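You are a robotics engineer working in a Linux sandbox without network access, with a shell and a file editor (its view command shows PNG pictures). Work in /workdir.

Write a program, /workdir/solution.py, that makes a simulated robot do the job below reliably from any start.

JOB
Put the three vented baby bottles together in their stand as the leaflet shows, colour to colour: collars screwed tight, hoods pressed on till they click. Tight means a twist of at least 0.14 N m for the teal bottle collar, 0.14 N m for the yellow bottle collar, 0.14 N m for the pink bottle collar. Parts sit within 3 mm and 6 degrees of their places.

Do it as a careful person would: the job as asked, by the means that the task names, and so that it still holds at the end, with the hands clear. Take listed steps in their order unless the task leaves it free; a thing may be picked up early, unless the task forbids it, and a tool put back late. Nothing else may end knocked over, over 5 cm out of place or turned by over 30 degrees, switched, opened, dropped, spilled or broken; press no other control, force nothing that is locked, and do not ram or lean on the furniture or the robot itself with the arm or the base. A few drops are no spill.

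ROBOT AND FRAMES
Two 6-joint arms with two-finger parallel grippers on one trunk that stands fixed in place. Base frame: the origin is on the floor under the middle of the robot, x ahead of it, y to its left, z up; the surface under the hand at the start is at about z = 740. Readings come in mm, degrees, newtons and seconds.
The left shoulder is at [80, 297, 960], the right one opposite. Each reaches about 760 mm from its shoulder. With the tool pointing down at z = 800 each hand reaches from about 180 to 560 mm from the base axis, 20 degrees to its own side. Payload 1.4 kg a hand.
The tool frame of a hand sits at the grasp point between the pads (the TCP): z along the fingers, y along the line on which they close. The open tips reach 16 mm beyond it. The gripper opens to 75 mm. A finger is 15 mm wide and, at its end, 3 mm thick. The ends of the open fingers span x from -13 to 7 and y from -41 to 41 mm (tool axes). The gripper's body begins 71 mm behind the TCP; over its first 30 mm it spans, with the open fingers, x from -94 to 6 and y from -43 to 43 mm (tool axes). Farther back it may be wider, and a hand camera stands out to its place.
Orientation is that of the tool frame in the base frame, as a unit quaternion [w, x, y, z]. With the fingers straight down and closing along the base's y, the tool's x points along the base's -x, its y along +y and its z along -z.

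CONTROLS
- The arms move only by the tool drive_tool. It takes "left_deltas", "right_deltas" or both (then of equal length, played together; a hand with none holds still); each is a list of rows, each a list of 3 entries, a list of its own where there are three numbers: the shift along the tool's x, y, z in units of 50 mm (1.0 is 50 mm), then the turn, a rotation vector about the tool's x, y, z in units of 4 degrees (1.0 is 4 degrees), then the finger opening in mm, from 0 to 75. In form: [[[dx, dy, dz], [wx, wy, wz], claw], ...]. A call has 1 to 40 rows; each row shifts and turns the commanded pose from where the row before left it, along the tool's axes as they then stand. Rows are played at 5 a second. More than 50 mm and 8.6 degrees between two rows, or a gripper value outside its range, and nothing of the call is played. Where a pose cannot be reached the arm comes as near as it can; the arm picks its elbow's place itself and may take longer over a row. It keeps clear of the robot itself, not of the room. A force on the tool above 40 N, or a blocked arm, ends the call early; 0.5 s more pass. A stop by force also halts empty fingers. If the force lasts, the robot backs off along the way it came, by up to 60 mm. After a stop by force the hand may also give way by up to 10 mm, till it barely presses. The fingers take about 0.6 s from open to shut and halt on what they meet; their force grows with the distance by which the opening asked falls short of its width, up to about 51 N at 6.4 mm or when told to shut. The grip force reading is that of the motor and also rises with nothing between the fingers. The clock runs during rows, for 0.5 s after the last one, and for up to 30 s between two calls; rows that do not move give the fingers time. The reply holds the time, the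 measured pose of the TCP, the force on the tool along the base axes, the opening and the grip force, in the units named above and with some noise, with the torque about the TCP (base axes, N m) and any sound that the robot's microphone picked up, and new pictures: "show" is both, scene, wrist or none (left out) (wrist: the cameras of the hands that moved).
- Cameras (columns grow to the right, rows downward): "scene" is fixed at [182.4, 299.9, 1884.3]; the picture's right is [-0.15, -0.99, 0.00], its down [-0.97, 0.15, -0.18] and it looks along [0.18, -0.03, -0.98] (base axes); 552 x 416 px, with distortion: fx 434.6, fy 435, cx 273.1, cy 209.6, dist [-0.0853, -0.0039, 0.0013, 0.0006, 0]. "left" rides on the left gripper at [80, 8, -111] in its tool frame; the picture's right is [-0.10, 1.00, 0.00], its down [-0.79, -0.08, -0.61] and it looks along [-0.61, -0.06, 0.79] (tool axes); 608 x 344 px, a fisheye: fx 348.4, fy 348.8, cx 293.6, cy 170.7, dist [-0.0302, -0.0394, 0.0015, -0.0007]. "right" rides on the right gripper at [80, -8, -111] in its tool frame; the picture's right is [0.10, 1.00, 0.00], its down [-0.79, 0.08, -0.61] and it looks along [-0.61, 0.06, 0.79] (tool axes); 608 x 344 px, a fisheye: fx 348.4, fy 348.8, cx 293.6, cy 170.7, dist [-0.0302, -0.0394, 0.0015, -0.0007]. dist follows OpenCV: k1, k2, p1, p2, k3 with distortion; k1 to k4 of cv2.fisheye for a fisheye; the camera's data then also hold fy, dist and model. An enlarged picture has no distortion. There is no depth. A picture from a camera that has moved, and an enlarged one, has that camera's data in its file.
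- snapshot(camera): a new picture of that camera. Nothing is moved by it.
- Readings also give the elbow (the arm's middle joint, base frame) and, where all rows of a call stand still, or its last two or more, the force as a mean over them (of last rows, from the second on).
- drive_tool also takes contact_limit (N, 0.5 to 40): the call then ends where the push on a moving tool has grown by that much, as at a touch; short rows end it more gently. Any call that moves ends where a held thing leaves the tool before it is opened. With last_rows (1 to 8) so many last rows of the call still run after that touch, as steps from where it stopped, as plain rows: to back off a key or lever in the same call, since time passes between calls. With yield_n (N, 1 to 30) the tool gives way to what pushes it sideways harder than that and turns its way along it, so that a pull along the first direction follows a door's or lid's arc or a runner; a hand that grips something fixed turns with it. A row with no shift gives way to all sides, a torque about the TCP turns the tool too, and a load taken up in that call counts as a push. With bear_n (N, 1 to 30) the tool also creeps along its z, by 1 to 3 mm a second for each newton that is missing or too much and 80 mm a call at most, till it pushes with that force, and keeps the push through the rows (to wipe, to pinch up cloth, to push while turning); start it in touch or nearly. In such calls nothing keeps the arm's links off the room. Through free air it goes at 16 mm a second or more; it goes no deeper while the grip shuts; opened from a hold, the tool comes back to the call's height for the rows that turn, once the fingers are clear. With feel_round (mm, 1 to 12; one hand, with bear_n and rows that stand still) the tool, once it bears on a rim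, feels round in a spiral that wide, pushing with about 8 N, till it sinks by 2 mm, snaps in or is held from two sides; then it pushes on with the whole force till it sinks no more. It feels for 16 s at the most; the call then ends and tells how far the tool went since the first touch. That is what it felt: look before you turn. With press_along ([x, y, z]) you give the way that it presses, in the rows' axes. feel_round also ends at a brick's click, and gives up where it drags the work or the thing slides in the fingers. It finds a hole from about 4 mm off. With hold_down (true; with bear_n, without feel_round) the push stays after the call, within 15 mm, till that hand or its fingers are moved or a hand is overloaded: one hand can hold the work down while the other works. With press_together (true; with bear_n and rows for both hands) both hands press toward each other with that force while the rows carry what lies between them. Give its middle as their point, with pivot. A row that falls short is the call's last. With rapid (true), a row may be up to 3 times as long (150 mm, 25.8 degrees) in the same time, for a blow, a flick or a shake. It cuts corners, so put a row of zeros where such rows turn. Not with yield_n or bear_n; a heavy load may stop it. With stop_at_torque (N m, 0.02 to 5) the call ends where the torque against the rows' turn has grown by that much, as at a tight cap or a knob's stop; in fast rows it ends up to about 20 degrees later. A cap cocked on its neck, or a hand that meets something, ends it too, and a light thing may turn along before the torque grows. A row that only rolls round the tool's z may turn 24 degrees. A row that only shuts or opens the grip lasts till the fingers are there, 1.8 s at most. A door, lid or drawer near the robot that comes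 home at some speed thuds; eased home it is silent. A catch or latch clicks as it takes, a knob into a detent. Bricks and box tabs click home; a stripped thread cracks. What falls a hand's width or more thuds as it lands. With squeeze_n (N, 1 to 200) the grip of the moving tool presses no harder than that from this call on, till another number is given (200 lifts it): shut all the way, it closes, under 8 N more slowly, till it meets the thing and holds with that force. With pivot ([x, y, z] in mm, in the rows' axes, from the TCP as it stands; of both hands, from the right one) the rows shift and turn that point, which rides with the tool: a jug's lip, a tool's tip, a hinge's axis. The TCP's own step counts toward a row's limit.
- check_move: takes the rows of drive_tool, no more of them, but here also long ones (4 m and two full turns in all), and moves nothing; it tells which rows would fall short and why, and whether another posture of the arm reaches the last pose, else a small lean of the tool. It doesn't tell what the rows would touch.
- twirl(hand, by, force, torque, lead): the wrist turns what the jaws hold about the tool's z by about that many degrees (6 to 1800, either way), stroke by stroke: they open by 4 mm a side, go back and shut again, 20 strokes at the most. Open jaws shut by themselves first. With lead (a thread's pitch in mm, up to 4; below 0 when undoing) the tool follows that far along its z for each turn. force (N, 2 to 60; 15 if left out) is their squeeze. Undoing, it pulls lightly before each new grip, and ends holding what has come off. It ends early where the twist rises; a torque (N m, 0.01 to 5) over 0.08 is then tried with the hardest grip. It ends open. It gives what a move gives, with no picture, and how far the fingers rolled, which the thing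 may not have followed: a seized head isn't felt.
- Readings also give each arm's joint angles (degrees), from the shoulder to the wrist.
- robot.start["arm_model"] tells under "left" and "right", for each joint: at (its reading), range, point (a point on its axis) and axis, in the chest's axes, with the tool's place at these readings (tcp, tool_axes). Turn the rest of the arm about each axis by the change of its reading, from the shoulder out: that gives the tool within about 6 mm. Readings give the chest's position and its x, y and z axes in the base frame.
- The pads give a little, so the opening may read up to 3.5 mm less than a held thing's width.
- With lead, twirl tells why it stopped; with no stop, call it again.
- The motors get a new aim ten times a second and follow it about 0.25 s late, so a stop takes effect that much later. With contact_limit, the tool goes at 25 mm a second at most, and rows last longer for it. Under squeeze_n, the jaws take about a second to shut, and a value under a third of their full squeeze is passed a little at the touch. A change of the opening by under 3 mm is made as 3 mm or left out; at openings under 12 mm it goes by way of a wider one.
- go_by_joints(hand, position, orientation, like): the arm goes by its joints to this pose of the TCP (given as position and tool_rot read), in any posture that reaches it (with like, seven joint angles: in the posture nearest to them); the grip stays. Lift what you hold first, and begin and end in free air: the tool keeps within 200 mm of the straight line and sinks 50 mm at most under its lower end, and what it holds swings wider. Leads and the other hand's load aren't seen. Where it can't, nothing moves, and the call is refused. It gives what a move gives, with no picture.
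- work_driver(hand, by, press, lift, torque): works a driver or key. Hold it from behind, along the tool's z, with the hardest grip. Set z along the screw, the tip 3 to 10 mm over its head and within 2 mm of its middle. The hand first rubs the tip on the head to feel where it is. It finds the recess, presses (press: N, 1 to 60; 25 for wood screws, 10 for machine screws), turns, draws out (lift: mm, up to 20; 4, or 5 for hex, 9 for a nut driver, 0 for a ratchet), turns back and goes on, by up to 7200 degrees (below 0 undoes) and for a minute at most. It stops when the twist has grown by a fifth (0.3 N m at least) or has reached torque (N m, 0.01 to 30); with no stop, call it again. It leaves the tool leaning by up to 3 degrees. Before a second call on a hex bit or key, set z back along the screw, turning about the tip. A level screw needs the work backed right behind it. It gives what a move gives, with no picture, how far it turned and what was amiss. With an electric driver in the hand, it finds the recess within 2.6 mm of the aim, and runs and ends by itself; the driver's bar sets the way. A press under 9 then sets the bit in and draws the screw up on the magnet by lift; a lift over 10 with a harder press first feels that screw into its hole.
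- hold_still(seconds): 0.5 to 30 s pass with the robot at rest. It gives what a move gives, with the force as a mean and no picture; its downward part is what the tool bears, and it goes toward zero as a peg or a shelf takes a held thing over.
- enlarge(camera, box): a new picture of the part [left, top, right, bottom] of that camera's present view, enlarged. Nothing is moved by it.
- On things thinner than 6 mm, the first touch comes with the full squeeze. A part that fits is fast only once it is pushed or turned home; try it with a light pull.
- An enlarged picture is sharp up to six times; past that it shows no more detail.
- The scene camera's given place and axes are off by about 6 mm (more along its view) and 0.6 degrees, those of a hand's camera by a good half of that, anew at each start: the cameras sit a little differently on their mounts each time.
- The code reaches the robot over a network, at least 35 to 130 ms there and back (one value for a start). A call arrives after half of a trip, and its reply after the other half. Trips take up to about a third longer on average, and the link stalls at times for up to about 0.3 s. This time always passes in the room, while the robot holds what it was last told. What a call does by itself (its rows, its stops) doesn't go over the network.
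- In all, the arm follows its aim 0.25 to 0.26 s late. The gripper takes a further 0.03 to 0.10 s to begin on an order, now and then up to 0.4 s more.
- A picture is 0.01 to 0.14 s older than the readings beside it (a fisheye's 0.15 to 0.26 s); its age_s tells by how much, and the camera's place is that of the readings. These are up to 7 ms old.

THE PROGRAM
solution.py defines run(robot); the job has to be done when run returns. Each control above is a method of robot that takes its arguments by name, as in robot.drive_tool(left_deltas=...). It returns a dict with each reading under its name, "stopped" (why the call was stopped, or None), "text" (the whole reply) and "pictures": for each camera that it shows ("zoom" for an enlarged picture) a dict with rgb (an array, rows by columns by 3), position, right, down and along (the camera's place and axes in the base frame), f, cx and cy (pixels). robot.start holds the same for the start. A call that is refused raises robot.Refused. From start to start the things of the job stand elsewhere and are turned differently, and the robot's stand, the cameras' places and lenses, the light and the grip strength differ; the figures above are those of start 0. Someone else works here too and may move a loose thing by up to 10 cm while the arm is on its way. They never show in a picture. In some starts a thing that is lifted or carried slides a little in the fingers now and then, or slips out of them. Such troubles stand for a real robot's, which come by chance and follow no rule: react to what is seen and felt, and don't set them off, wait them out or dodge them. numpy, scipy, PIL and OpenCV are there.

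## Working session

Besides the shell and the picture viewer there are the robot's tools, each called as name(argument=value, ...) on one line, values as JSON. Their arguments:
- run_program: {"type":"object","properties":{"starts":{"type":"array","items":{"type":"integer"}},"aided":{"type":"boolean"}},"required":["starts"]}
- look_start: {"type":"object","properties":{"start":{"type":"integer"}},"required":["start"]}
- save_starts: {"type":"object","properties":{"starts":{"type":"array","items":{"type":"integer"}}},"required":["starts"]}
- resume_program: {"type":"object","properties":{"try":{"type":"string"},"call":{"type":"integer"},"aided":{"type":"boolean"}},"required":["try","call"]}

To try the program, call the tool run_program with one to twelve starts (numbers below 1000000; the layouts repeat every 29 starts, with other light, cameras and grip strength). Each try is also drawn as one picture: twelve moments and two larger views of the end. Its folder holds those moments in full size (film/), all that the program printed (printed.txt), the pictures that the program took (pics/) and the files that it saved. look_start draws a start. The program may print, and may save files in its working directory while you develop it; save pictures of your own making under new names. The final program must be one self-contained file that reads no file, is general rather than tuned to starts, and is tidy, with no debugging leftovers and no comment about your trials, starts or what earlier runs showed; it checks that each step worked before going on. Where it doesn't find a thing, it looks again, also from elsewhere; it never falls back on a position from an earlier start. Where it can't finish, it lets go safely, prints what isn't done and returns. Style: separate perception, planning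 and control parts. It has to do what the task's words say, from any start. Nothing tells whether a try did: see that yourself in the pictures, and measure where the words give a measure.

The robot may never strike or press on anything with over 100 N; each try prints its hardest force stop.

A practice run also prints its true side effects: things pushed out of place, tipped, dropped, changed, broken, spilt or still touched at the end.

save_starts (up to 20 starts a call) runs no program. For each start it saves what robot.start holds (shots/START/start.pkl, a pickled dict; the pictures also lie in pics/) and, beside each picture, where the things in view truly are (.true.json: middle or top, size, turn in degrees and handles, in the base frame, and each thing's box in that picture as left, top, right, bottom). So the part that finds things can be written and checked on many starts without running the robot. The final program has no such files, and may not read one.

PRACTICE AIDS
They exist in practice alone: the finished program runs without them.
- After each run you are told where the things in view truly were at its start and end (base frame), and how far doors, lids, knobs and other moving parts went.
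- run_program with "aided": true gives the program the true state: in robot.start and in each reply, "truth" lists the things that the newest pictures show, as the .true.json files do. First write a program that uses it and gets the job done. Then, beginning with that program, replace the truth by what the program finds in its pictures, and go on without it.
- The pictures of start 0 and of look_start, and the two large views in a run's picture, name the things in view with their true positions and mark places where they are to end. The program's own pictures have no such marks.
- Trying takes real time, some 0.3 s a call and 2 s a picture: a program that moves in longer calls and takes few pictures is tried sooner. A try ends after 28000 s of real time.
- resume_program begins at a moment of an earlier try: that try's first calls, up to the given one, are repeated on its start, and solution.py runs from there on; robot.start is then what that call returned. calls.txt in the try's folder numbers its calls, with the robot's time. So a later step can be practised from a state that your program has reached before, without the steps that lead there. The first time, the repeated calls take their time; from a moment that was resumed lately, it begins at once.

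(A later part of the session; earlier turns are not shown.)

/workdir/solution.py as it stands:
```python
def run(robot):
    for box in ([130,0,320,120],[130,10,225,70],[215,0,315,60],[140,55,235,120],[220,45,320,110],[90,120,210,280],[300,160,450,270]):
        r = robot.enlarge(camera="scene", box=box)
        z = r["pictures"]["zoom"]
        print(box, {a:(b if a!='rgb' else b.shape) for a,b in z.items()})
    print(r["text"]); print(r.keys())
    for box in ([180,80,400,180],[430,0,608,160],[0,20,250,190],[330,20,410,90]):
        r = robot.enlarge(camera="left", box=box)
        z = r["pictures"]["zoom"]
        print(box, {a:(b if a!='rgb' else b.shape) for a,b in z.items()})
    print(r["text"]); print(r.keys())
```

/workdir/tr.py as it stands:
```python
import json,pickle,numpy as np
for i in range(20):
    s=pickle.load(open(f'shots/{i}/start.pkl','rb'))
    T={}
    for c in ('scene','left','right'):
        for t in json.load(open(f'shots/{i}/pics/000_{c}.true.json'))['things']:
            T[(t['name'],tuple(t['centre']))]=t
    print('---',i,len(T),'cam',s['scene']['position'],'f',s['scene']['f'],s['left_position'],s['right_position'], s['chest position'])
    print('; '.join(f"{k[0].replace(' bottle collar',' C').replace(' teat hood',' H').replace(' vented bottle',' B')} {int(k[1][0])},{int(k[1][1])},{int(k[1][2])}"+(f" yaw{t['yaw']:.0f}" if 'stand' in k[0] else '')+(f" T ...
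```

View /workdir/tmp/m.png

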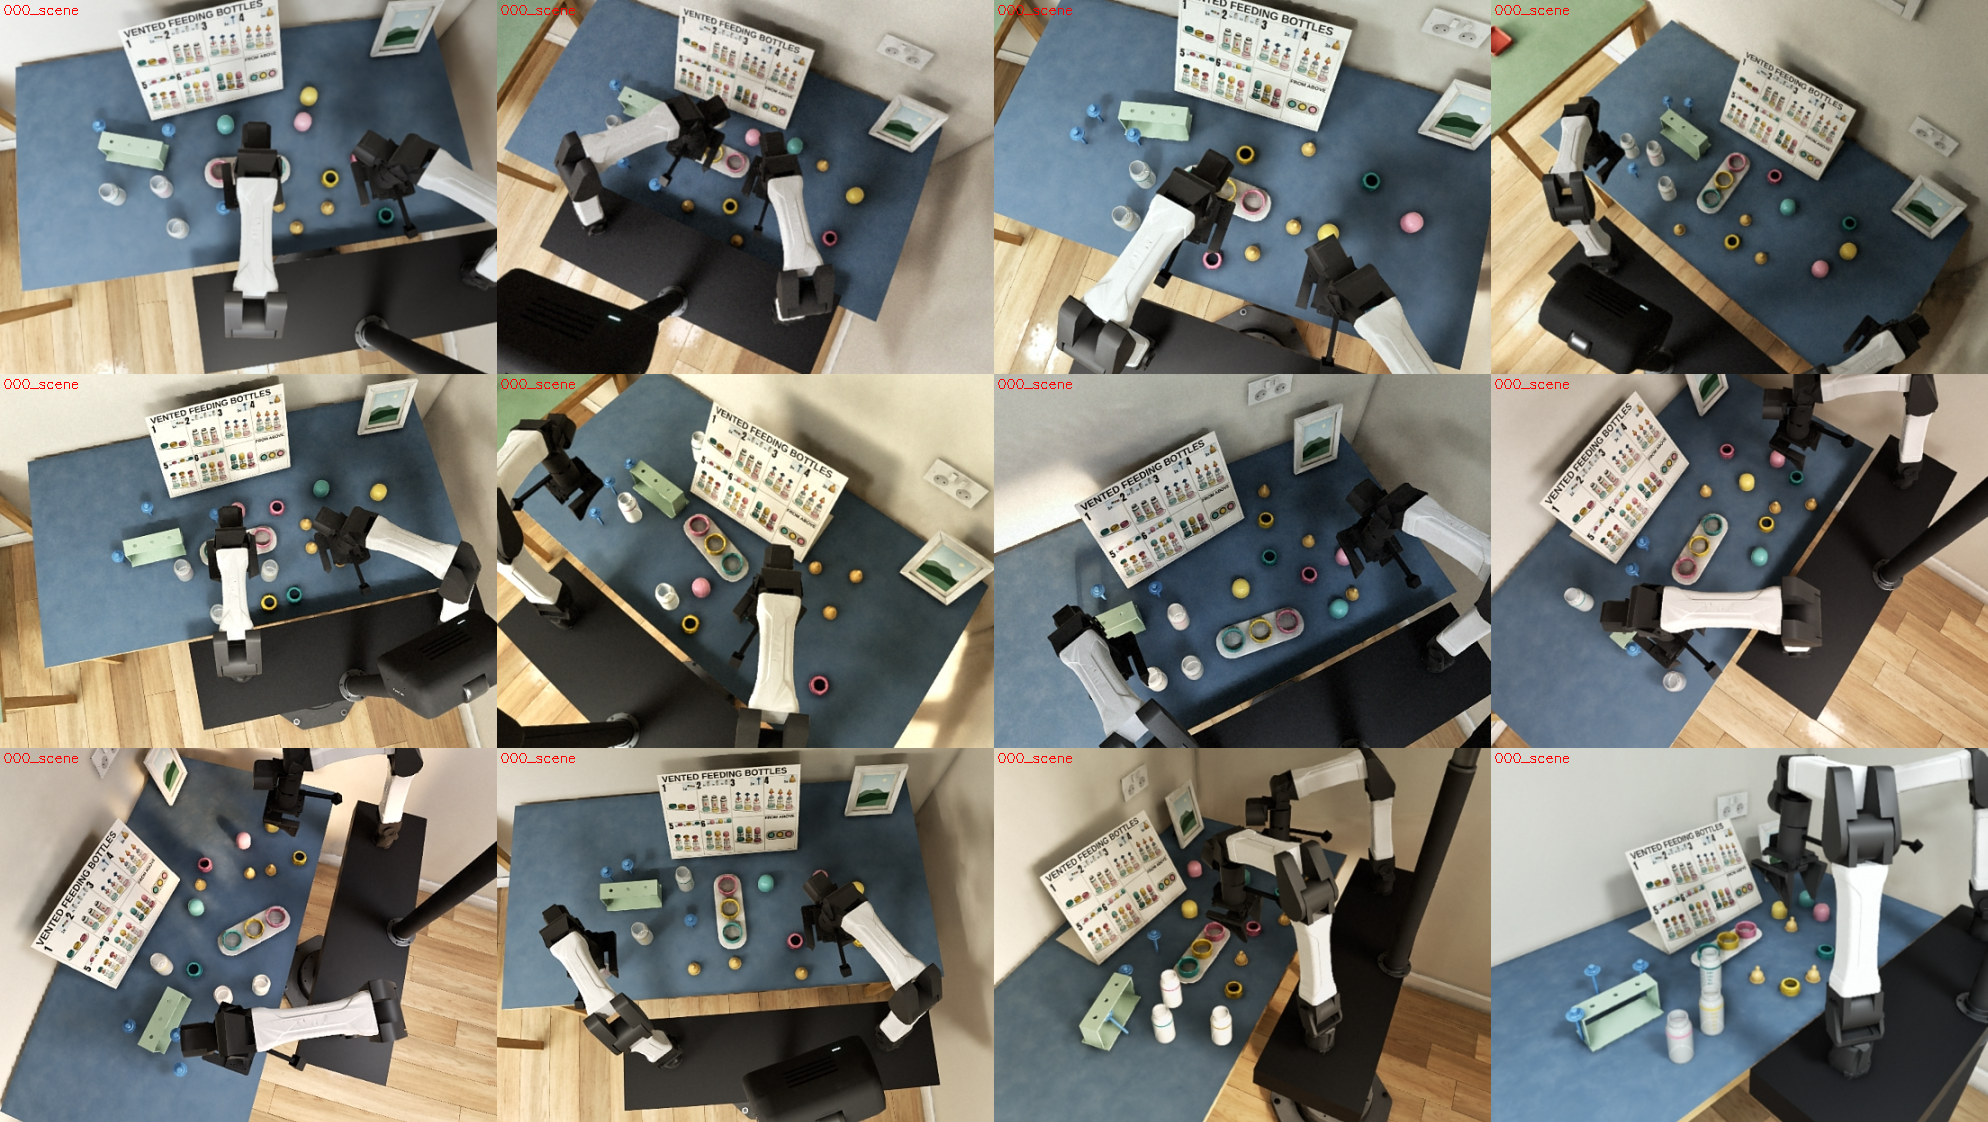

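```bash
cd /workdir && sed -i "s/s\['scene'\]/s['pictures']['scene']/g" tr.py && python3 tr.py
```

```text
--- 0 16 cam [ 182.4  299.9 1884.3] f 434.6 [302.4, 256.9, 993.3] [268.9, -39.6, 959.8] [0.0, -0.0, 960.0]
bottle stand 444,245,756 yaw85; pink H 570,56,762; teal H 594,290,762; yellow H 650,23,762; vent tube 626,656,783; vent tube 582,455,783; vent tube 335,330,783; pink B 424,497,794; teal B 423,639,794; yellow B 299,465,794; pink C 436,-94,750; teal C 252,-136,750; yellow C 385,6,750; latex teat 300,27,760; latex teat 329,170,760; latex teat 255,128,760
--- 1 16 cam [ 140.5 -133.1 1884. ] f 390.0 [316.8, 98.1, 959.6] [307.7, -124.8, 958.0] [-0.1, 0.1, 960.0]
bottle stand 420,99,756 yaw-90; pink H 528,2,762; teal H 558,-140,762; yellow H 484,-387,762; vent tube 239,213,783; vent tube 262,341,783; vent tube 491,500,783; pink B 363,427,794; teal B 270,411,794; yellow B 534,137,794; pink C 319,-361,750; teal C 296,-234,750; yellow C 281,-26,750; latex teat 189,-92,760; latex teat 539,-253,760; latex teat 225,103,760
--- 2 16 cam [ 235.5  108.9 1843.3] f 473.5 [308.2, 248.7, 977.0] [266.1, -46.2, 958.1] [-0.1, -0.0, 959.9]
bottle stand 483,249,756 yaw-94; pink H 556,-241,762; teal H 326,-215,762; yellow H 459,-40,762; vent tube 541,517,783; vent tube 573,646,783; vent tube 498,663,783; pink B 377,355,794; teal B 452,462,794; yellow B 331,459,794; pink C 306,222,750; teal C 631,-112,750; yellow C 599,229,750; latex teat 670,71,760; latex teat 353,130,760; latex teat 451,49,760
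--- 3 16 cam [  38.3 -195.8 2222.3] f 516.4 [215.4, 503.6, 985.6] [289.2, -410.5, 955.1] [0.2, -0.1, 960.0]
bottle stand 526,250,756 yaw7; pink H 488,-187,762; teal H 591,21,762; yellow H 594,-224,762; vent tube 664,530,783; vent tube 347,499,783; vent tube 620,595,783; pink B 441,490,794; teal B 405,580,794; yellow B 371,368,794; pink C 654,126,750; teal C 677,-173,750; yellow C 377,89,750; latex teat 299,253,760; latex teat 397,-17,760; latex teat 467,105,760
--- 4 16 cam [  17.5  282.5 2183.6] f 516.4 [292.3, 270.1, 985.1] [268.9, -24.8, 958.7] [0.2, 0.1, 959.9]
bottle stand 450,233,756 yaw-86; pink H 565,213,762; teal H 587,-76,762; yellow H 538,-262,762; vent tube 472,607,783; vent tube 614,495,783; vent tube 547,286,783; pink B 393,417,794; teal B 237,334,794; yellow B 338,156,794; pink C 551,83,750; teal C 257,93,750; yellow C 247,175,750; latex teat 336,-79,760; latex teat 479,1,760; latex teat 397,2,760
--- 5 16 cam [ 163.9 -180.9 1801.7] f 427.8 [261.2, 463.8, 955.5] [316.6, -103.4, 958.7] [0.1, 0.1, 960.1]
bottle stand 479,170,756 yaw78; pink H 353,115,762; teal H 268,-187,762; yellow H 487,-87,762; vent tube 500,525,798 TILT9; vent tube 317,496,783; vent tube 418,541,783; pink B 399,440,794; teal B 700,421,794; yellow B 268,161,794; pink C 346,-303,750; teal C 386,-24,750; yellow C 255,70,750; latex teat 669,-212,760; latex teat 530,-214,760; latex teat 615,-103,760
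--- 6 16 cam [ 118.6  220.5 1833.3] f 442.0 [296.5, 398.3, 951.2] [315.6, -237.4, 957.5] [0.0, -0.1, 960.1]
bottle stand 334,43,756 yaw-96; pink H 431,-292,762; teal H 296,-189,762; yellow H 472,37,762; vent tube 557,259,783; vent tube 375,474,783; vent tube 618,408,783; pink B 460,233,794; teal B 318,252,794; yellow B 332,352,794; pink C 425,-164,750; teal C 526,-84,750; yellow C 647,-135,750; latex teat 318,-253,760; latex teat 525,-222,760; latex teat 748,-180,760
--- 7 16 cam [ 134.1  476.8 1825.6] f 411.7 [258.9, 469.4, 1009.5] [312.6, -122.4, 958.1] [-0.1, 0.1, 960.1]
bottle stand 459,205,756 yaw96; pink H 437,-203,762; teal H 290,125,762; yellow H 471,-68,762; vent tube 413,560,783; vent tube 562,387,783; vent tube 590,305,783; pink B 273,564,794; teal B 640,547,794; yellow B 281,353,794; pink C 598,-132,750; teal C 346,-179,750; yellow C 334,20,750; latex teat 344,-47,760; latex teat 565,33,760; latex teat 254,-125,760
--- 8 16 cam [ 303.5  426.  1794. ] f 381.3 [289.3, 422.7, 1002.0] [339.9, -204.9, 958.3] [-0.1, -0.2, 960.1]
bottle stand 380,82,756 yaw-135; pink H 509,-227,762; teal H 586,63,762; yellow H 428,-323,762; vent tube 497,463,783; vent tube 457,548,783; vent tube 636,481,783; pink B 406,318,794; teal B 309,255,794; yellow B 616,281,794; pink C 611,-98,750; teal C 524,262,750; yellow C 302,-218,750; latex teat 602,-24,760; latex teat 452,-114,760; latex teat 385,-146,760
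--- 9 16 cam [  43.    95.6 2175. ] f 516.4 [262.5, 458.3, 997.0] [302.9, -137.3, 998.8] [0.0, 0.0, 960.0]
bottle stand 501,110,756 yaw2; pink H 585,-190,762; teal H 582,-13,762; yellow H 537,-302,762; vent tube 637,492,783; vent tube 458,232,783; vent tube 657,425,783; pink B 333,518,794; teal B 603,248,794; yellow B 433,387,794; pink C 383,-88,750; teal C 471,-150,750; yellow C 375,-296,750; latex teat 320,235,760; latex teat 281,-98,760; latex teat 329,106,760
--- 10 16 cam [ -23.5  900.9 1761.8] f 516.4 [308.0, 125.4, 958.1] [303.5, -137.7, 957.1] [-0.0, -0.1, 960.1]
bottle stand 484,90,756 yaw-90; pink H 702,-247,762; teal H 524,-278,762; yellow H 609,-51,762; vent tube 607,292,783; vent tube 611,144,783; vent tube 562,416,755 TILT73; pink B 472,280,794; teal B 432,384,794; yellow B 298,325,794; pink C 388,-66,750; teal C 372,-262,750; yellow C 335,180,750; latex teat 315,-150,760; latex teat 314,-349,760; latex teat 366,66,760
--- 11 16 cam [-154.1  765.1 1400.6] f 463.6 [305.4, 143.1, 1021.4] [302.5, -137.6, 958.9] [0.1, -0.1, 960.0]
bottle stand 588,97,756 yaw-84; pink H 513,-240,762; teal H 605,-279,762; yellow H 614,-150,762; vent tube 515,578,799 TILT1; vent tube 589,380,783; vent tube 649,476,783; pink B 353,440,794; teal B 480,252,794; yellow B 370,342,794; pink C 367,-223,750; teal C 373,-75,750; yellow C 340,114,750; latex teat 426,144,760; latex teat 330,36,760; latex teat 531,-114,760
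--- 12 16 cam [ 162.   -75.1 1801.6] f 430.9 [292.7, 407.0, 956.2] [311.4, -244.3, 981.2] [0.1, -0.0, 959.9]
bottle stand 360,34,756 yaw-177; pink H 231,-192,762; teal H 547,-17,762; yellow H 479,-133,762; vent tube 347,519,783; vent tube 529,510,783; vent tube 362,296,783; pink B 558,250,794; teal B 344,199,794; yellow B 394,435,794; pink C 385,-75,750; teal C 576,123,750; yellow C 464,197,750; latex teat 351,-292,760; latex teat 515,-285,760; latex teat 367,-158,760
--- 13 16 cam [ 164.6  188.4 1859.4] f 415.9 [314.8, 105.3, 958.0] [328.0, -220.2, 988.7] [-0.0, 0.2, 960.1]
bottle stand 445,149,756 yaw-92; pink H 411,-190,762; teal H 301,-220,762; yellow H 553,-110,762; vent tube 547,553,783; vent tube 405,357,783; vent tube 462,440,783; pink B 328,276,794; teal B 253,502,794; yellow B 560,88,794; pink C 250,-58,750; teal C 342,81,750; yellow C 403,-86,750; latex teat 259,49,760; latex teat 509,-228,760; latex teat 374,-273,760
--- 14 16 cam [ 133.6  186.1 1870.1] f 443.9 [312.6, 538.7, 958.2] [324.7, -81.4, 958.6] [-0.0, 0.1, 959.9]
bottle stand 438,147,756 yaw-92; pink H 534,-149,762; teal H 291,119,762; yellow H 410,-304,762; vent tube 355,544,783; vent tube 518,366,799; vent tube 460,314,783; pink B 616,484,794; teal B 530,585,794; yellow B 260,435,794; pink C 395,-138,750; teal C 261,-319,750; yellow C 570,249,750; latex teat 443,-37,760; latex teat 537,70,760; latex teat 506,-226,760
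--- 15 16 cam [ 187.9 -160.8 1808.1] f 410.3 [312.6, 112.3, 984.1] [304.6, -133.7, 958.3] [-0.0, 0.0, 960.0]
bottle stand 440,174,756 yaw-1; pink H 640,-224,762; teal H 263,138,762; yellow H 493,-155,762; vent tube 439,510,783; vent tube 549,452,783; vent tube 564,376,783; pink B 338,298,794; teal B 247,331,794; yellow B 254,444,794; pink C 511,-75,750; teal C 365,29,750; yellow C 456,14,750; latex teat 221,64,760; latex teat 400,-268,760; latex teat 322,-112,760
--- 16 16 cam [ 197.2 -111.5 1877.1] f 441.8 [275.0, 14.2, 960.3] [327.9, -221.8, 957.2] [-0.0, 0.1, 959.9]
bottle stand 499,-73,756 yaw-130; pink H 263,-198,762; teal H 265,-362,762; yellow H 605,-379,762; vent tube 439,311,783; vent tube 296,324,783; vent tube 235,206,783; pink B 509,105,794; teal B 654,292,794; yellow B 378,178,794; pink C 458,-451,750; teal C 450,-310,750; yellow C 564,-260,750; latex teat 266,127,760; latex teat 279,-277,760; latex teat 289,-49,760
--- 17 16 cam [  64.5  744.4 1568.1] f 510.6 [345.5, 193.1, 958.1] [307.1, -127.9, 958.1] [0.0, -0.0, 960.2]
bottle stand 405,267,756 yaw-178; pink H 480,-300,762; teal H 500,13,762; yellow H 630,-23,762; vent tube 433,573,783; vent tube 654,550,783; vent tube 398,122,783; pink B 630,245,794; teal B 465,424,794; yellow B 297,94,794; pink C 317,-187,750; teal C 544,-162,750; yellow C 479,132,750; latex teat 385,-30,760; latex teat 600,160,760; latex teat 465,-176,760
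--- 18 16 cam [ 285.1  416.  1869.8] f 455.9 [342.0, 198.3, 958.5] [277.7, -441.6, 997.4] [0.1, -0.1, 959.9]
bottle stand 626,160,756 yaw-84; pink H 418,-277,762; teal H 565,-75,762; yellow H 658,-37,762; vent tube 479,303,783; vent tube 481,235,783; vent tube 479,598,783; pink B 500,376,794; teal B 454,459,794; yellow B 391,271,794; pink C 750,-184,750; teal C 413,-152,750; yellow C 485,170,750; latex teat 412,-36,760; latex teat 519,8,760; latex teat 395,144,760
--- 19 16 cam [ 290.3  -20.7 1900.4] f 443.0 [290.4, 408.8, 956.0] [346.9, -243.1, 998.7] [0.2, 0.1, 960.1]
bottle stand 553,74,756 yaw-80; pink H 357,-190,762; teal H 532,-124,762; yellow H 686,-267,762; vent tube 378,180,783; vent tube 470,364,783; vent tube 541,443,783; pink B 677,-21,794; teal B 705,360,794; yellow B 448,257,794; pink C 526,-324,750; teal C 502,-247,750; yellow C 447,-162,750; latex teat 618,-160,760; latex teat 368,-37,760; latex teat 433,-415,760
```

View /workdir/tmp/m2.png

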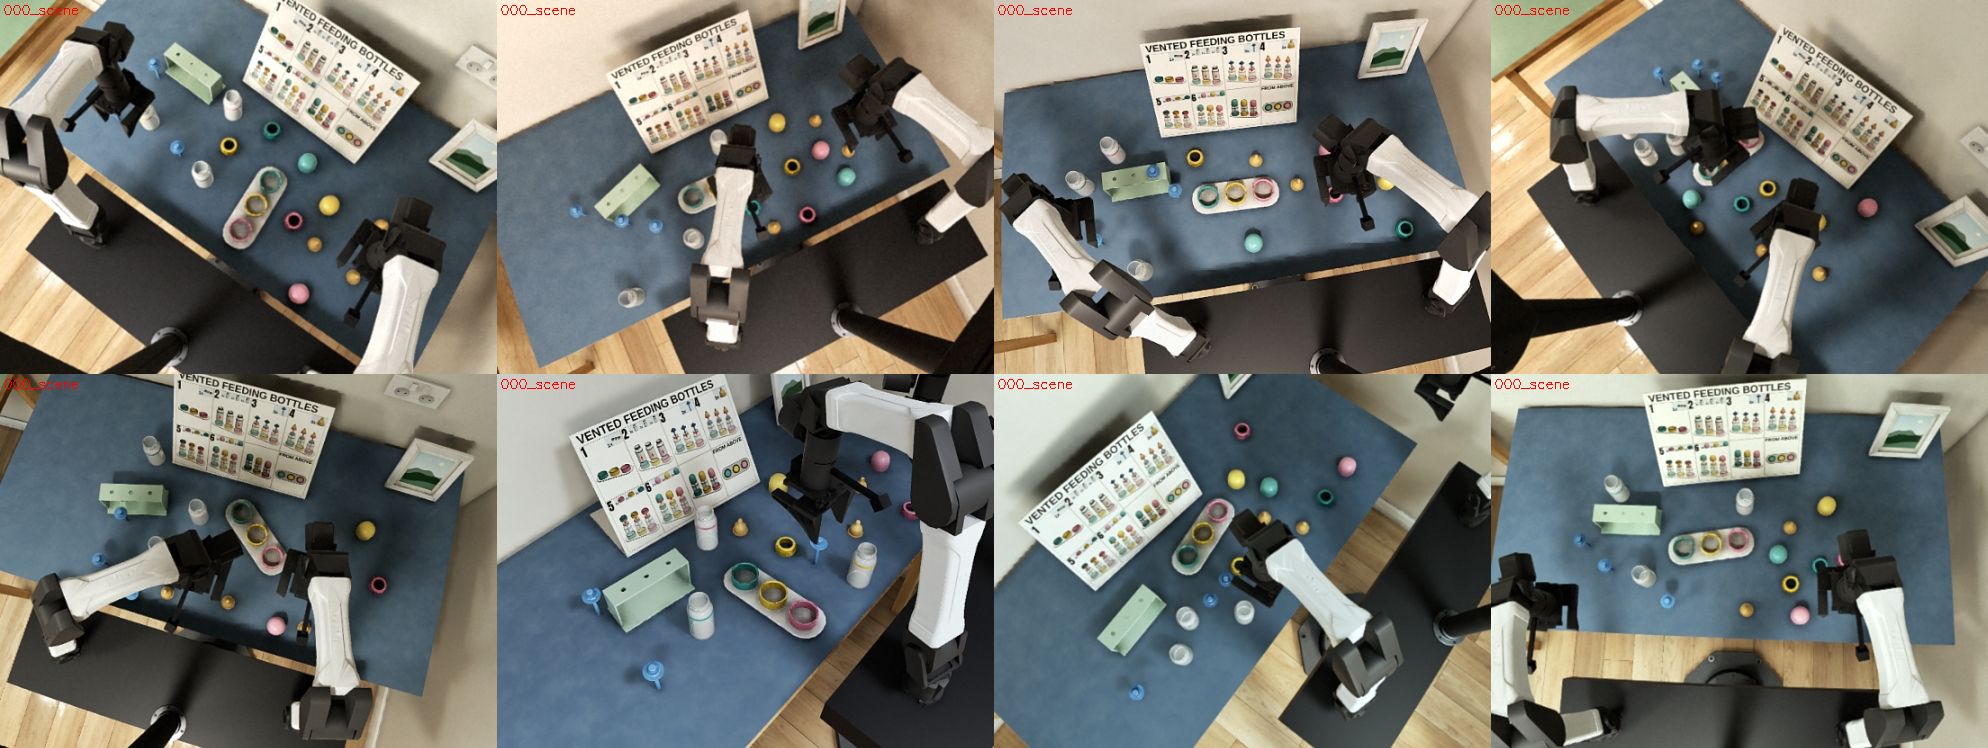

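```bash
cd /workdir && mkdir -p exp src && cat > exp/base.py <<'EOF'
import time, pickle
import numpy as np, cv2
from scipy.spatial.transform import Rotation as Rot

def quat2R(q): return Rot.from_quat([q[1],q[2],q[3],q[0]]).as_matrix()
def R2quat(R):
    q=Rot.from_matrix(R).as_quat(); return [q[3],q[0],q[1],q[2]]
def rv(v): return Rot.from_rotvec(v).as_matrix()
def logR(R): return Rot.from_matrix(R).as_rotvec()
def tool_R(az,tilt):
    """fingers down, leaning forward by tilt toward azimuth az (deg)"""
    return rv([0,0,np.radians(az)])@rv([0,-np.radians(tilt),0])@np.diag([-1.,1,-1])
LOG=[]
class Arm:
    def __init__(s,robot,side):
        s.robot=robot; s.side=side; s.take(robot.start); s.cp=s.p.copy(); s.cR=s.R.copy(); s.claw=75
    def take(s,r):
        k=s.side; s.r=r
        s.p=np.array(r[k+'_position'],float); s.R=quat2R(r[k+'_tool_rot']); s.q=np.array(r[k+'_joint angles'])
        s.F=np.array(r[k+'_wrist_force']); s.M=np.array(r[k+'_moment']); s.gap=r[k+'_finger_gap']; s.gf=r[k+'_finger_force']
    def rows(s,p,R,step=40,ang=8,claw=None):
        claw=s.claw if claw is None else claw
        d=np.array(p,float)-s.cp; w=logR(s.cR.T@R)
        n=max(1,int(np.ceil(max(np.linalg.norm(d)/step,np.degrees(np.linalg.norm(w))/ang))))
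        out=[];Rc=s.cR
        for i in range(n):
            out.append([list(Rc.T@d/n/50),list(np.degrees(w)/n/4),claw]); Rc=Rc@rv(w/n)
        return out
    def send(s,rows,**kw):
        for i in range(0,len(rows),40):
            part=rows[i:i+40]
            r=s.robot.drive_tool(**{s.side+'_deltas':part},**kw)
            for d,w,c in part:
                s.cp=s.cp+s.cR@np.array(d)*50; s.cR=s.cR@rv(np.radians(np.array(w)*4)); s.claw=c
            s.take(r)
            if r['stopped']: print('STOP',r['stopped']); break
        return r
    def go(s,p,R=None,step=40,ang=8,claw=None,**kw):
        return s.send(s.rows(p,s.cR if R is None else R,step,ang,claw),**kw)
    def show(s,tag=''):
        print(tag,s.side,'t',s.r['clock'],'p',s.p,'err',np.round(s.p-s.cp,1),'rot',np.round(np.degrees(logR(s.R@s.cR.T)),2),'q',s.q,'F',s.F,'M',s.M,'gap',s.gap,s.gf)
def save(name,obj): pickle.dump(obj,open(name,'wb'))
EOF
cat > exp/e1.py <<'EOF'
def run(robot):
    t0=time.time()
    L=Arm(robot,'left'); R=Arm(robot,'right')
    Z=[[0,0,0],[0,0,0],75]
    for i in range(3):
        r=L.send([Z]); L.show('zero')
    print(r['text']); print(r.keys())
    for d in ([0,0,50],[0,0,-50],[80,0,0],[-80,0,0],[0,80,0],[0,-80,0]):
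        L.go(L.cp+d); L.show(str(d)); L.send([Z]); L.show('  wait')
    for k in range(3):
        for i in range(6):
            d=np.zeros(3); d[k]=1.0
            L.go(L.cp+d); L.show('step%d'%k)
        for i in range(6):
            d=np.zeros(3); d[k]=-1.0
            L.go(L.cp+d); L.show('back%d'%k)
    print('real',time.time()-t0)
    r=robot.check_move(left_deltas=[[[-8,0,0],[0,0,0],75]]); print(r)
    t0=time.time(); r=robot.snapshot(camera='left'); print('snap',time.time()-t0, r['text'], r.keys())
    t0=time.time(); r=robot.snapshot(camera='scene'); print('snap',time.time()-t0, r['text'], r.keys())
    t0=time.time(); r=robot.enlarge(camera='left',box=[200,60,400,260]); print('zoom',time.time()-t0, r['text'], r.keys())
    t0=time.time(); r=robot.hold_still(seconds=10); print('hold',time.time()-t0, r['text'])
    print(r.get('truth'))
EOF
cat > mk.sh <<'EOF'
#!/bin/bash
cat "$@" > /workdir/solution.py && python3 -m py_compile /workdir/solution.py && echo built $(wc -l < /workdir/solution.py)
EOF
chmod +x mk.sh; ./mk.sh exp/base.py exp/e1.py; pip list 2>/dev/null | head -40; which gcc g++ cc
```

```text
built 65which: no gcc in (/usr/local/sbin:/usr/local/bin:/usr/sbin:/usr/bin:/sbin:/bin)
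which: no g++ in (/usr/local/sbin:/usr/local/bin:/usr/sbin:/usr/bin:/sbin:/bin)
which: no cc in (/usr/local/sbin:/usr/local/bin:/usr/sbin:/usr/bin:/sbin:/bin)
```

run_program(starts=[0], aided=true)

```text
start 0: the program ran to its end; ended at 51 s after 56 calls; force stops 0; side effects: none; picture: runs/004_start0/film.png
truly, at the start (base frame, mm): bottle stand middle [444.0, 245.0, 756.0], turned 85.0 degrees; teal vented bottle middle [423.0, 639.0, 794.0], turned 60.0 degrees; vent tube middle [626.0, 656.0, 783.0], turned 173.0 degrees; latex teat middle [300.0, 27.0, 760.0], turned 37.0 degrees; yellow vented bottle middle [299.0, 465.0, 794.0], turned 74.0 degrees; vent tube middle [582.0, 455.0, 783.0], turned 102.0 degrees; latex teat middle [329.0, 170.0, 760.0], turned -167.0 degrees; pink vented bottle middle [424.0, 497.0, 794.0], turned -78.0 degrees; vent tube middle [335.0, 330.0, 783.0], turned -121.0 degrees; latex teat middle [255.0, 128.0, 760.0], turned 61.0 degrees; teal bottle collar middle [252.0, -136.0, 750.0], turned -161.0 degrees; teal teat hood middle [594.0, 290.0, 762.0], turned -146.0 degrees; yellow bottle collar middle [385.0, 6.0, 750.0], turned -10.0 degrees; yellow teat hood middle [650.0, 23.0, 762.0], turned 76.0 degrees; pink bottle collar middle [436.0, -94.0, 750.0], turned -128.0 degrees; pink teat hood middle [570.0, 56.0, 762.0], turned -10.0 degrees
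truly, at the end (base frame, mm): bottle stand middle [444.0, 245.0, 756.0], turned 85.0 degrees; teal vented bottle middle [423.0, 639.0, 794.0], turned 60.0 degrees; vent tube middle [626.0, 656.0, 783.0], turned 173.0 degrees; latex teat middle [300.0, 27.0, 760.0], turned 37.0 degrees; yellow vented bottle middle [299.0, 465.0, 794.0], turned 74.0 degrees; vent tube middle [582.0, 455.0, 783.0], turned 102.0 degrees; latex teat middle [329.0, 170.0, 760.0], turned -167.0 degrees; pink vented bottle middle [424.0, 497.0, 794.0], turned -78.0 degrees; vent tube middle [335.0, 330.0, 783.0], turned -121.0 degrees; latex teat middle [255.0, 128.0, 760.0], turned 61.0 degrees; teal bottle collar middle [252.0, -136.0, 750.0], turned -161.0 degrees; teal teat hood middle [594.0, 290.0, 762.0], turned -146.0 degrees; yellow bottle collar middle [385.0, 6.0, 750.0], turned -10.0 degrees; yellow teat hood middle [650.0, 23.0, 762.0], turned 76.0 degrees; pink bottle collar middle [436.0, -94.0, 750.0], turned -128.0 degrees; pink teat hood middle [570.0, 56.0, 762.0], turned -10.0 degrees
ht_joint angles: [45.9, 19.5, 0.0, 86.2, 73.5, 89.8, 44.7]
right_elbow: [134.9, -222.0, 1208.9]
chest position: [0.0, -0.0, 960.0]
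chest axes: [[1.0, 0.0, 0.0], [0.0, 1.0, 0.0], [0.0, 0.0, 1.0]]
[{'name': 'bottle stand', 'centre': [444.0, 245.0, 756.0], 'size': [255.0, 90.0, 32.0], 'yaw': 85.0, 'tilt': 0, 'foot_top_z': [740.0, 772.0]}, {'name': 'teal vented bottle', 'centre': [423.0, 639.0, 794.0], 'size': [52.0, 52.0, 108.0], 'yaw': 60.0, 'tilt': 0, 'foot_top_z': [740.0, 848.0]}, {'name': 'vent tube', 'centre': [626.0, 656.0, 783.0], 'size': [38.0, 38.0, 87.0], 'yaw': 173.0, 'tilt': 0, 'foot_top_z': [740.0, 827.0]}, {'name': 'latex teat', 'centre': [300.0, 27.0, 760.0], 'size': [38.0, 38.0, 40.0], 'yaw': 37.0, 'tilt': 0, 'foot_top_z': [740.0, 780.0]}, {'name': 'yellow vented bottle', 'centre': [299.0, 465.0, 794.0], 'size': [52.0, 52.0, 108.0], 'yaw': 74.0, 'tilt': 0, 'foot_top_z': [740.0, 848.0]}, {'name': 'vent tube', 'centre': [582.0, 455.0, 783.0], 'size': [38.0, 38.0, 87.0], 'yaw': 102.0, 'tilt': 0, 'foot_top_z': [740.0, 827.0]}, {'name': 'latex teat', 'centre': [329.0, 170.0, 760.0], 'size': [38.0, 38.0, 40.0], 'yaw': -167.0, 'tilt': 0, 'foot_top_z': [740.0, 780.0]}, {'name': 'pink vented bottle', 'centre': [424.0, 497.0, 794.0], 'size': [52.0, 52.0, 108.0], 'yaw': -78.0, 'tilt': 0, 'foot_top_z': [740.0, 848.0]}, {'name': 'vent tube', 'centre': [335.0, 330.0, 783.0], 'size': [38.0, 38.0, 87.0], 'yaw': -121.0, 'tilt': 0, 'foot_top_z': [740.0, 827.0]}, {'name': 'latex teat', 'centre': [255.0, 128.0, 760.0], 'size': [38.0, 38.0, 40.0], 'yaw': 61.0, 'tilt': 0, 'foot_top_z': [740.0, 780.0]}, {'name': 'teal bottle collar', 'centre': [252.0, -136.0, 750.0], 'size': [50.0, 50.0, 20.0], 'yaw': -161.0, 'tilt': 0, 'foot_top_z': [740.0, 760.0]}, {'name': 'teal teat hood', 'centre': [594.0, 290.0, 762.0], 'size': [51.0, 51.0, 45.0], 'yaw': -146.0, 'tilt': 0, 'foot_top_z': [740.0, 785.0]}, {'name': 'yellow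 bottle collar', 'centre': [385.0, 6.0, 750.0], 'size': [50.0, 50.0, 20.0], 'yaw': -10.0, 'tilt': 0, 'foot_top_z': [740.0, 760.0]}, {'name': 'yellow teat hood', 'centre': [650.0, 23.0, 762.0], 'size': [51.0, 51.0, 45.0], 'yaw': 76.0, 'tilt': 0, 'foot_top_z': [740.0, 785.0]}, {'name': 'pink bottle collar', 'centre': [436.0, -94.0, 750.0], 'size': [50.0, 50.0, 20.0], 'yaw': -128.0, 'tilt': 0, 'foot_top_z': [740.0, 760.0]}, {'name': 'pink teat hood', 'centre': [570.0, 56.0, 762.0], 'size': [51.0, 51.0, 45.0], 'yaw': -10.0, 'tilt': 0, 'foot_top_z': [740.0, 785.0]}]
```

```bash
cd /workdir; head -c 12500 runs/004_start0/printed.txt | cut -c1-200 | sed 's/  */ /g'
```

```text
zero left t 0.8 p [302.4 257.1 993.3] err [0. 0.2 0. ] rot [-0. 0. 0.11] q [ 8.7 3.2 0. 98.2 77.9 90. 8. ] F [-0.4 0. -0.3] M [ 0.03 0. -0.03] gap 75.0 0.0
zero left t 1.5 p [302.4 257.1 993.3] err [0. 0.2 0. ] rot [-0. 0. 0.11] q [ 8.7 3.2 0. 98.2 77.9 90. 8. ] F [-0.3 0.3 -0.1] M [-0.02 0.01 -0.02] gap 75.0 0.0
zero left t 2.3 p [302.4 257.1 993.3] err [0. 0.2 0. ] rot [-0. 0. 0.11] q [ 8.7 3.2 0. 98.2 77.9 90. 8. ] F [0.6 0. 0.4] M [-0.01 0.04 0. ] gap 75.0 0.1
clock: 2.3
left_position: [302.4, 257.1, 993.3]
left_tool_rot: [0.006, 0.005, 1.0, -0.001]
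left_wrist_force: [0.6, 0.0, 0.4]
left_mean force: [-0.04, 0.47, -0.08]
left_moment: [-0.01, 0.04, 0.0]
left_finger_gap: 75.0
left_finger_force: 0.1
left_joint angles: [8.7, 3.2, 0.0, 98.2, 77.9, 90.0, 8.0]
left_elbow: [93.9, 295.2, 1224.0]
right_position: [268.8, -39.3, 959.9]
right_tool_rot: [0.003, -0.011, 1.0, 0.006]
right_wrist_force: [-0.4, 0.2, 0.9]
right_mean force: [-0.41, -0.11, -0.38]
right_moment: [-0.02, 0.02, -0.01]
right_finger_gap: 75.0
right_finger_force: 0.0
right_joint angles: [45.9, 19.5, 0.0, 86.1, 73.5, 89.8, 44.7]
right_elbow: [134.9, -222.0, 1208.9]
left joints allow a turn about the tool's z of: [130.0, -110.0]
chest position: [0.0, -0.0, 960.0]
chest axes: [[1.0, 0.0, 0.0], [0.0, 1.0, 0.0], [0.0, 0.0, 1.0]]
dict_keys(['stopped', 'text', 'clock', 'left_position', 'left_tool_rot', 'left_wrist_force', 'left_mean force', 'left_moment', 'left_finger_gap', 'left_finger_force', 'left_joint angles', 'left_elbow'
[0, 0, 50] left t 3.3 p [ 306.9 256.6 1035.3] err [ 4.5 -0.3 -8. ] rot [-0.24 -1.95 0.23] q [ 8.5 3.6 0. 87.9 85.9 90. 8. ] F [-3.1 0.5 -2.8] M [-0.01 -0.07 0.01] gap 75.0 0.0
 wait left t 4.0 p [ 303.5 257.4 1035. ] err [ 1.1 0.5 -8.3] rot [-0.12 -0.92 0.11] q [ 8.6 3.8 0. 87.9 86.7 90. 8. ] F [-2.4 0.6 -2.3] M [ 0.02 -0.07 0. ] gap 75.0 0.0
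[0, 0, -50] left t 5.0 p [297.2 257.8 989.7] err [-5.2 0.9 -3.6] rot [0.35 1.72 0.11] q [ 8.6 3.7 0. 98.8 78.7 90. 8. ] F [ 1.9 -0.6 1.9] M [0.03 0.03 0.01] gap 75.0 0.1
 wait left t 5.8 p [301.9 257.1 988.6] err [-0.5 0.2 -4.7] rot [0.12 0.69 0.11] q [ 8.6 3.7 0. 98.8 77.5 90. 8. ] F [ 1.6 -0.5 1.6] M [ 0.02 0.12 -0.03] gap 75.0 0.1
[80, 0, 0] left t 6.8 p [384.6 254.3 984.1] err [ 2.2 -2.6 -9.2] rot [-0.13 -1.49 0.8 ] q [ 7.1 20.1 0. 79.6 78.1 90. 7.2] F [-3.3 -0.5 -2. ] M [ 0.01 -0.01 0.05] gap 75.0 0.1
 wait left t 7.5 p [381.7 255. 984.7] err [-0.7 -1.9 -8.6] rot [-0.01 -0.8 0.57] q [ 7.1 20.1 0. 79.6 78.9 90. 7. ] F [-3.9 -0.1 -2.8] M [-0.05 -0.08 0.05] gap 75.0 0.1
[-80, 0, 0] left t 8.5 p [302.1 259.2 988.6] err [-0.3 2.3 -4.7] rot [ 0.24 1.03 -0.57] q [ 8.3 4. 0. 98.6 77.8 90. 7. ] F [2.4 0.1 2.2] M [ 0.01 0. -0.08] gap 75.0 0.1
 wait left t 9.3 p [302.2 259. 986.7] err [-0.2 2.1 -6.6] rot [ 0.24 1.14 -0.46] q [ 8.3 4. 0. 99. 77.4 90. 7.1] F [ 2.2 -0.3 0.8] M [ 0. 0.08 -0.01] gap 75.0 0.1
[0, 80, 0] left t 10.2 p [301.7 336.1 985.7] err [-0.7 -0.8 -7.6] rot [0.34 1.38 2.41] q [-7.3 4.1 0. 99.2 77.4 90.2 -5.6] F [2.9 0.4 0. ] M [-0.03 0.04 0.07] gap 75.0 0.0
 wait left t 11.0 p [301.7 337.4 985.6] err [-0.7 0.5 -7.7] rot [0.23 1.37 1.03] q [-7.4 4.1 0. 99.2 77.4 90.2 -7.1] F [ 2.3 -0.1 0.9] M [-0.01 0. 0.06] gap 75.0 0.0
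[0, -80, 0] left t 12.0 p [300. 259.3 986.5] err [-2.4 2.4 -6.8] rot [ 0.25 1.14 -2.41] q [ 8.6 3.7 0. 99.4 77.4 90. 5.5] F [ 1.1 -0.3 0.4] M [ 0.05 0.03 -0.04] gap 75.0 0.0
 wait left t 12.8 p [299.9 257.6 986.5] err [-2.5 0.7 -6.8] rot [ 0.24 1.26 -0.92] q [ 8.7 3.7 0. 99.4 77.4 90. 7.1] F [-0.2 0.2 0. ] M [-0.04 0.03 -0.1 ] gap 75.0 0.1
step0 left t 13.5 p [299.9 257.4 986.5] err [-3.5 0.5 -6.8] rot [ 0.24 1.26 -0.92] q [ 8.8 3.7 0. 99.4 77.4 90. 7.2] F [ 0.1 0. -0.2] M [ 0. 0.04 -0.08] gap 75.0 0.0
step0 left t 14.3 p [300.1 257.8 986.5] err [-4.3 0.9 -6.8] rot [ 0.24 1.14 -0.8 ] q [ 8.7 3.7 0. 99.4 77.4 90. 7.2] F [-0.4 0. -1.3] M [-0.03 0. -0.01] gap 75.0 0.1
step0 left t 15.0 p [300.1 257.8 986.5] err [-5.3 0.9 -6.8] rot [ 0.24 1.14 -0.8 ] q [ 8.7 3.7 0. 99.4 77.4 90. 7.2] F [-0.8 1.3 -1.1] M [-0.04 0.03 -0.02] gap 75.0 0.0
step0 left t 15.8 p [300.3 257.9 986.5] err [-6.1 1. -6.8] rot [ 0.24 1.14 -0.8 ] q [ 8.7 3.7 0. 99.4 77.4 90. 7.2] F [-1.3 0. -0.3] M [ 0.03 0.03 -0.02] gap 75.0 0.1
step0 left t 16.6 p [300.4 257.9 986.5] err [-7. 1. -6.8] rot [ 0.24 1.14 -0.8 ] q [ 8.6 3.7 0. 99.3 77.4 90. 7.2] F [-1.7 0. -1.5] M [ 0.05 0.04 -0.06] gap 75.0 0.1
step0 left t 17.3 p [300.6 257.9 986.4] err [-7.8 1. -6.9] rot [ 0.24 1.03 -0.69] q [ 8.6 3.8 0. 99.3 77.4 90. 7.2] F [-3.1 0.9 -2.6] M [-0.03 0.08 -0.02] gap 75.0 0.1
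back0 left t 18.1 p [300.8 257.9 986.5] err [-6.6 1. -6.8] rot [ 0.24 1.03 -0.69] q [ 8.6 3.8 0. 99.3 77.4 90. 7.2] F [-2.4 -0.3 -2. ] M [-0.01 0.01 -0.05] gap 75.0 0.0
back0 left t 18.9 p [300.8 257.7 986.6] err [-5.6 0.8 -6.7] rot [ 0.24 1.14 -0.8 ] q [ 8.7 3.7 0. 99.2 77.4 90. 7.2] F [-1.2 0.2 -1.6] M [ 0.01 0. -0.01] gap 75.0 0.1
back0 left t 19.6 p [300.8 257.8 986.6] err [-4.6 0.9 -6.7] rot [ 0.24 1.03 -0.8 ] q [ 8.7 3.7 0. 99.2 77.4 90. 7.2] F [-1.8 -0.1 -0.5] M [ 0. 0.02 -0.01] gap 75.0 0.0
back0 left t 20.4 p [300.8 257.4 986.7] err [-3.6 0.5 -6.6] rot [ 0.24 1.03 -0.8 ] q [ 8.7 3.7 0. 99.2 77.4 90. 7.2] F [-0.8 -0.5 -1. ] M [ 0.01 0.01 -0.05] gap 75.0 0.0
back0 left t 21.2 p [300.7 257.4 986.8] err [-2.7 0.5 -6.5] rot [ 0.24 1.03 -0.92] q [ 8.8 3.7 0. 99.3 77.3 90. 7.2] F [-0.2 -0.5 0.2] M [ 0.02 0.03 -0.06] gap 75.0 0.0
back0 left t 21.9 p [300.7 257.3 986.8] err [-1.7 0.4 -6.5] rot [ 0.24 1.03 -0.92] q [ 8.8 3.7 0. 99.3 77.3 90. 7.2] F [0.9 0.5 0.3] M [ 0. 0.05 -0.04] gap 75.0 0.0
step1 left t 22.7 p [300.8 257.7 986.8] err [-1.6 -0.2 -6.5] rot [ 0.24 1.03 -0.8 ] q [ 8.7 3.7 0. 99.3 77.3 90. 7.2] F [ 1.1 -0.1 -0.2] M [ 0. 0.04 -0.04] gap 75.0 0.2
step1 left t 23.5 p [300.7 258.3 986.9] err [-1.7 -0.6 -6.4] rot [ 0.24 1.03 -0.69] q [ 8.6 3.7 0. 99.3 77.3 90. 7.2] F [-0.3 -0.4 0.2] M [ 0.01 0.01 -0.05] gap 75.0 0.0
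step1 left t 24.2 p [300.8 258.6 986.9] err [-1.6 -1.3 -6.4] rot [ 0.24 1.03 -0.57] q [ 8.5 3.7 0. 99.3 77.3 90. 7.2] F [ 1.3 -1. 0.5] M [ 0.03 0.01 -0.03] gap 75.0 0.0
step1 left t 25.0 p [300.8 258.8 986.9] err [-1.6 -2.1 -6.4] rot [ 0.24 1.03 -0.57] q [ 8.5 3.7 0. 99.3 77.3 90. 7.2] F [ 1.9 -1.4 -0.2] M [0.02 0.03 0. ] gap 75.0 0.1
step1 left t 25.8 p [301.1 260. 986.9] err [-1.3 -1.9 -6.4] rot [ 0.24 1.03 -0.34] q [ 8.2 3.7 0. 99.3 77.3 90. 7.2] F [ 2.7 -0.3 1.1] M [0.01 0.03 0.03] gap 75.0 0.1
step1 left t 26.6 p [301.2 261.1 986.9] err [-1.2 -1.8 -6.4] rot [ 0.24 1.03 -0.11] q [ 7.9 3.7 0. 99.3 77.3 90. 7.1] F [ 3. -0.2 1.4] M [0.06 0.03 0.04] gap 75.0 0.0
back1 left t 27.3 p [301.2 261. 986.9] err [-1.2 -0.9 -6.4] rot [ 0.24 1.03 -0.11] q [ 7.9 3.7 0. 99.3 77.3 90. 7.2] F [ 2.4 -0.2 1.2] M [0.01 0.06 0. ] gap 75.0 0.1
back1 left t 28.1 p [301.1 260.7 986.8] err [-1.3 -0.2 -6.5] rot [ 0.24 1.03 -0.11] q [ 8. 3.7 0. 99.3 77.3 90. 7.2] F [-0.3 -0.2 0.8] M [ 0.02 0.05 -0.02] gap 75.0 0.1
back1 left t 28.9 p [301. 260. 986.9] err [-1.4 0.1 -6.4] rot [ 0.24 1.03 -0.23] q [ 8.1 3.7 0. 99.3 77.3 90. 7.2] F [ 1.7 -0.3 0.3] M [0.01 0.03 0.01] gap 75.0 0.0
back1 left t 29.6 p [300.9 259.7 986.9] err [-1.5 0.8 -6.4] rot [ 0.24 1.03 -0.34] q [ 8.2 3.7 0. 99.3 77.3 90. 7.2] F [ 2.3 -0.2 -0.1] M [0.01 0.04 0.01] gap 75.0 0.0
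back1 left t 30.4 p [300.9 259.5 986.9] err [-1.5 1.6 -6.4] rot [ 0.24 1.03 -0.34] q [ 8.3 3.7 0. 99.3 77.3 90. 7.2] F [ 1.7 -0.7 0.5] M [ 0.02 0.06 -0.04] gap 75.0 0.0
back1 left t 31.1 p [300.9 259.5 986.9] err [-1.5 2.6 -6.4] rot [ 0.24 1.03 -0.34] q [ 8.3 3.7 0. 99.3 77.3 90. 7.2] F [1.9 0.4 1.1] M [-0.02 0.09 0.01] gap 75.0 0.1
step2 left t 31.9 p [300.7 259.3 986.7] err [-1.7 2.4 -7.6] rot [ 0.24 1.03 -0.34] q [ 8.3 3.6 0. 99.3 77.3 90. 7.2] F [1.2 0.7 0.5] M [ 0.02 0.05 -0.02] gap 75.0 0.0
step2 left t 32.7 p [300.7 259.3 986.8] err [-1.7 2.4 -8.5] rot [ 0.24 1.03 -0.34] q [ 8.3 3.6 0. 99.3 77.3 90. 7.2] F [ 1. 0. -0.1] M [-0.01 0.02 -0.01] gap 75.0 0.1
step2 left t 33.4 p [300.6 259.3 986.8] err [-1.8 2.4 -9.5] rot [ 0.24 1.03 -0.34] q [ 8.3 3.6 0. 99.3 77.4 90. 7.2] F [0. 0.9 0.1] M [-0.04 -0.01 -0.03] gap 75.0 0.1
step2 left t 34.2 p [300.6 259.2 986.9] err [ -1.8 2.3 -10.4] rot [ 0.24 1.03 -0.46] q [ 8.3 3.7 0. 99.3 77.4 90. 7.2] F [-1. 0.5 -0.7] M [ 0. 0.02 -0.08] gap 75.0 0.0
step2 left t 35.0 p [300.5 259.2 987. ] err [ -1.9 2.3 -11.3] rot [ 0.24 1.03 -0.46] q [ 8.3 3.6 0. 99.3 77.4 90. 7.2] F [-0.2 -0.1 -1.2] M [ 0.01 0.03 -0.01] gap 75.0 0.1
step2 left t 35.7 p [300.3 259.2 987.1] err [ -2.1 2.3 -12.2] rot [ 0.24 1.03 -0.46] q [ 8.3 3.6 0. 99.3 77.5 90. 7.2] F [-0.4 0.9 -1.5] M [ 0. -0.03 -0.06] gap 75.0 0.0
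back2 left t 36.5 p [300.5 259.2 987.2] err [ -1.9 2.3 -11.1] rot [ 0.24 1.03 -0.46] q [ 8.3 3.6 0. 99.3 77.4 90. 7.2] F [-0.2 0.9 -1.2] M [ 0. -0.02 -0.03] gap 75.0 0.0
back2 left t 37.3 p [300.7 259.1 987.2] err [ -1.7 2.2 -10.1] rot [ 0.24 1.03 -0.46] q [ 8.3 3.6 0. 99.2 77.4 90. 7.3] F [-0.1 0.7 -1.4] M [-0.01 0. -0.06] gap 75.0 0.1
back2 left t 38.1 p [300.8 259. 987.2] err [-1.6 2.1 -9.1] rot [ 0.12 0.92 -0.46] q [ 8.3 3.6 0. 99.2 77.4 90. 7.3] F [ 0.3 -0.1 -1. ] M [-0.01 0. -0.03] gap 75.0 0.0
back2 left t 38.9 p [300.9 259. 987.2] err [-1.5 2.1 -8.1] rot [ 0.12 0.92 -0.46] q [ 8.3 3.6 0. 99.2 77.3 90. 7.3] F [ 0.8 0.1 -0.1] M [ 0.02 0.03 -0.04] gap 75.0 0.0
back2 left t 39.6 p [300.9 258.5 987.1] err [-1.5 1.6 -7.2] rot [ 0.12 0.92 -0.46] q [ 8.5 3.6 0. 99.3 77.3 90. 7.3] F [0.7 0.6 0.4] M [-0.01 0.01 -0.06] gap 75.0 0.0
back2 left t 40.4 p [301. 258.4 987.1] err [-1.4 1.5 -6.2] rot [ 0.12 0.92 -0.46] q [ 8.5 3.6 0. 99.3 77.3 90. 7.3] F [ 0.9 -0.4 0.4] M [ 0. 0.05 -0.04] gap 75.0 0.1
real 20.527368545532227
{'stopped': None, 'text': 'left hand would fall short: row 1 (row 1: joint 4 at its end (1 is at the shoulder); short by 261.0 mm and 0.0 degrees; no clear posture reaches the last pose from here)', '
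```

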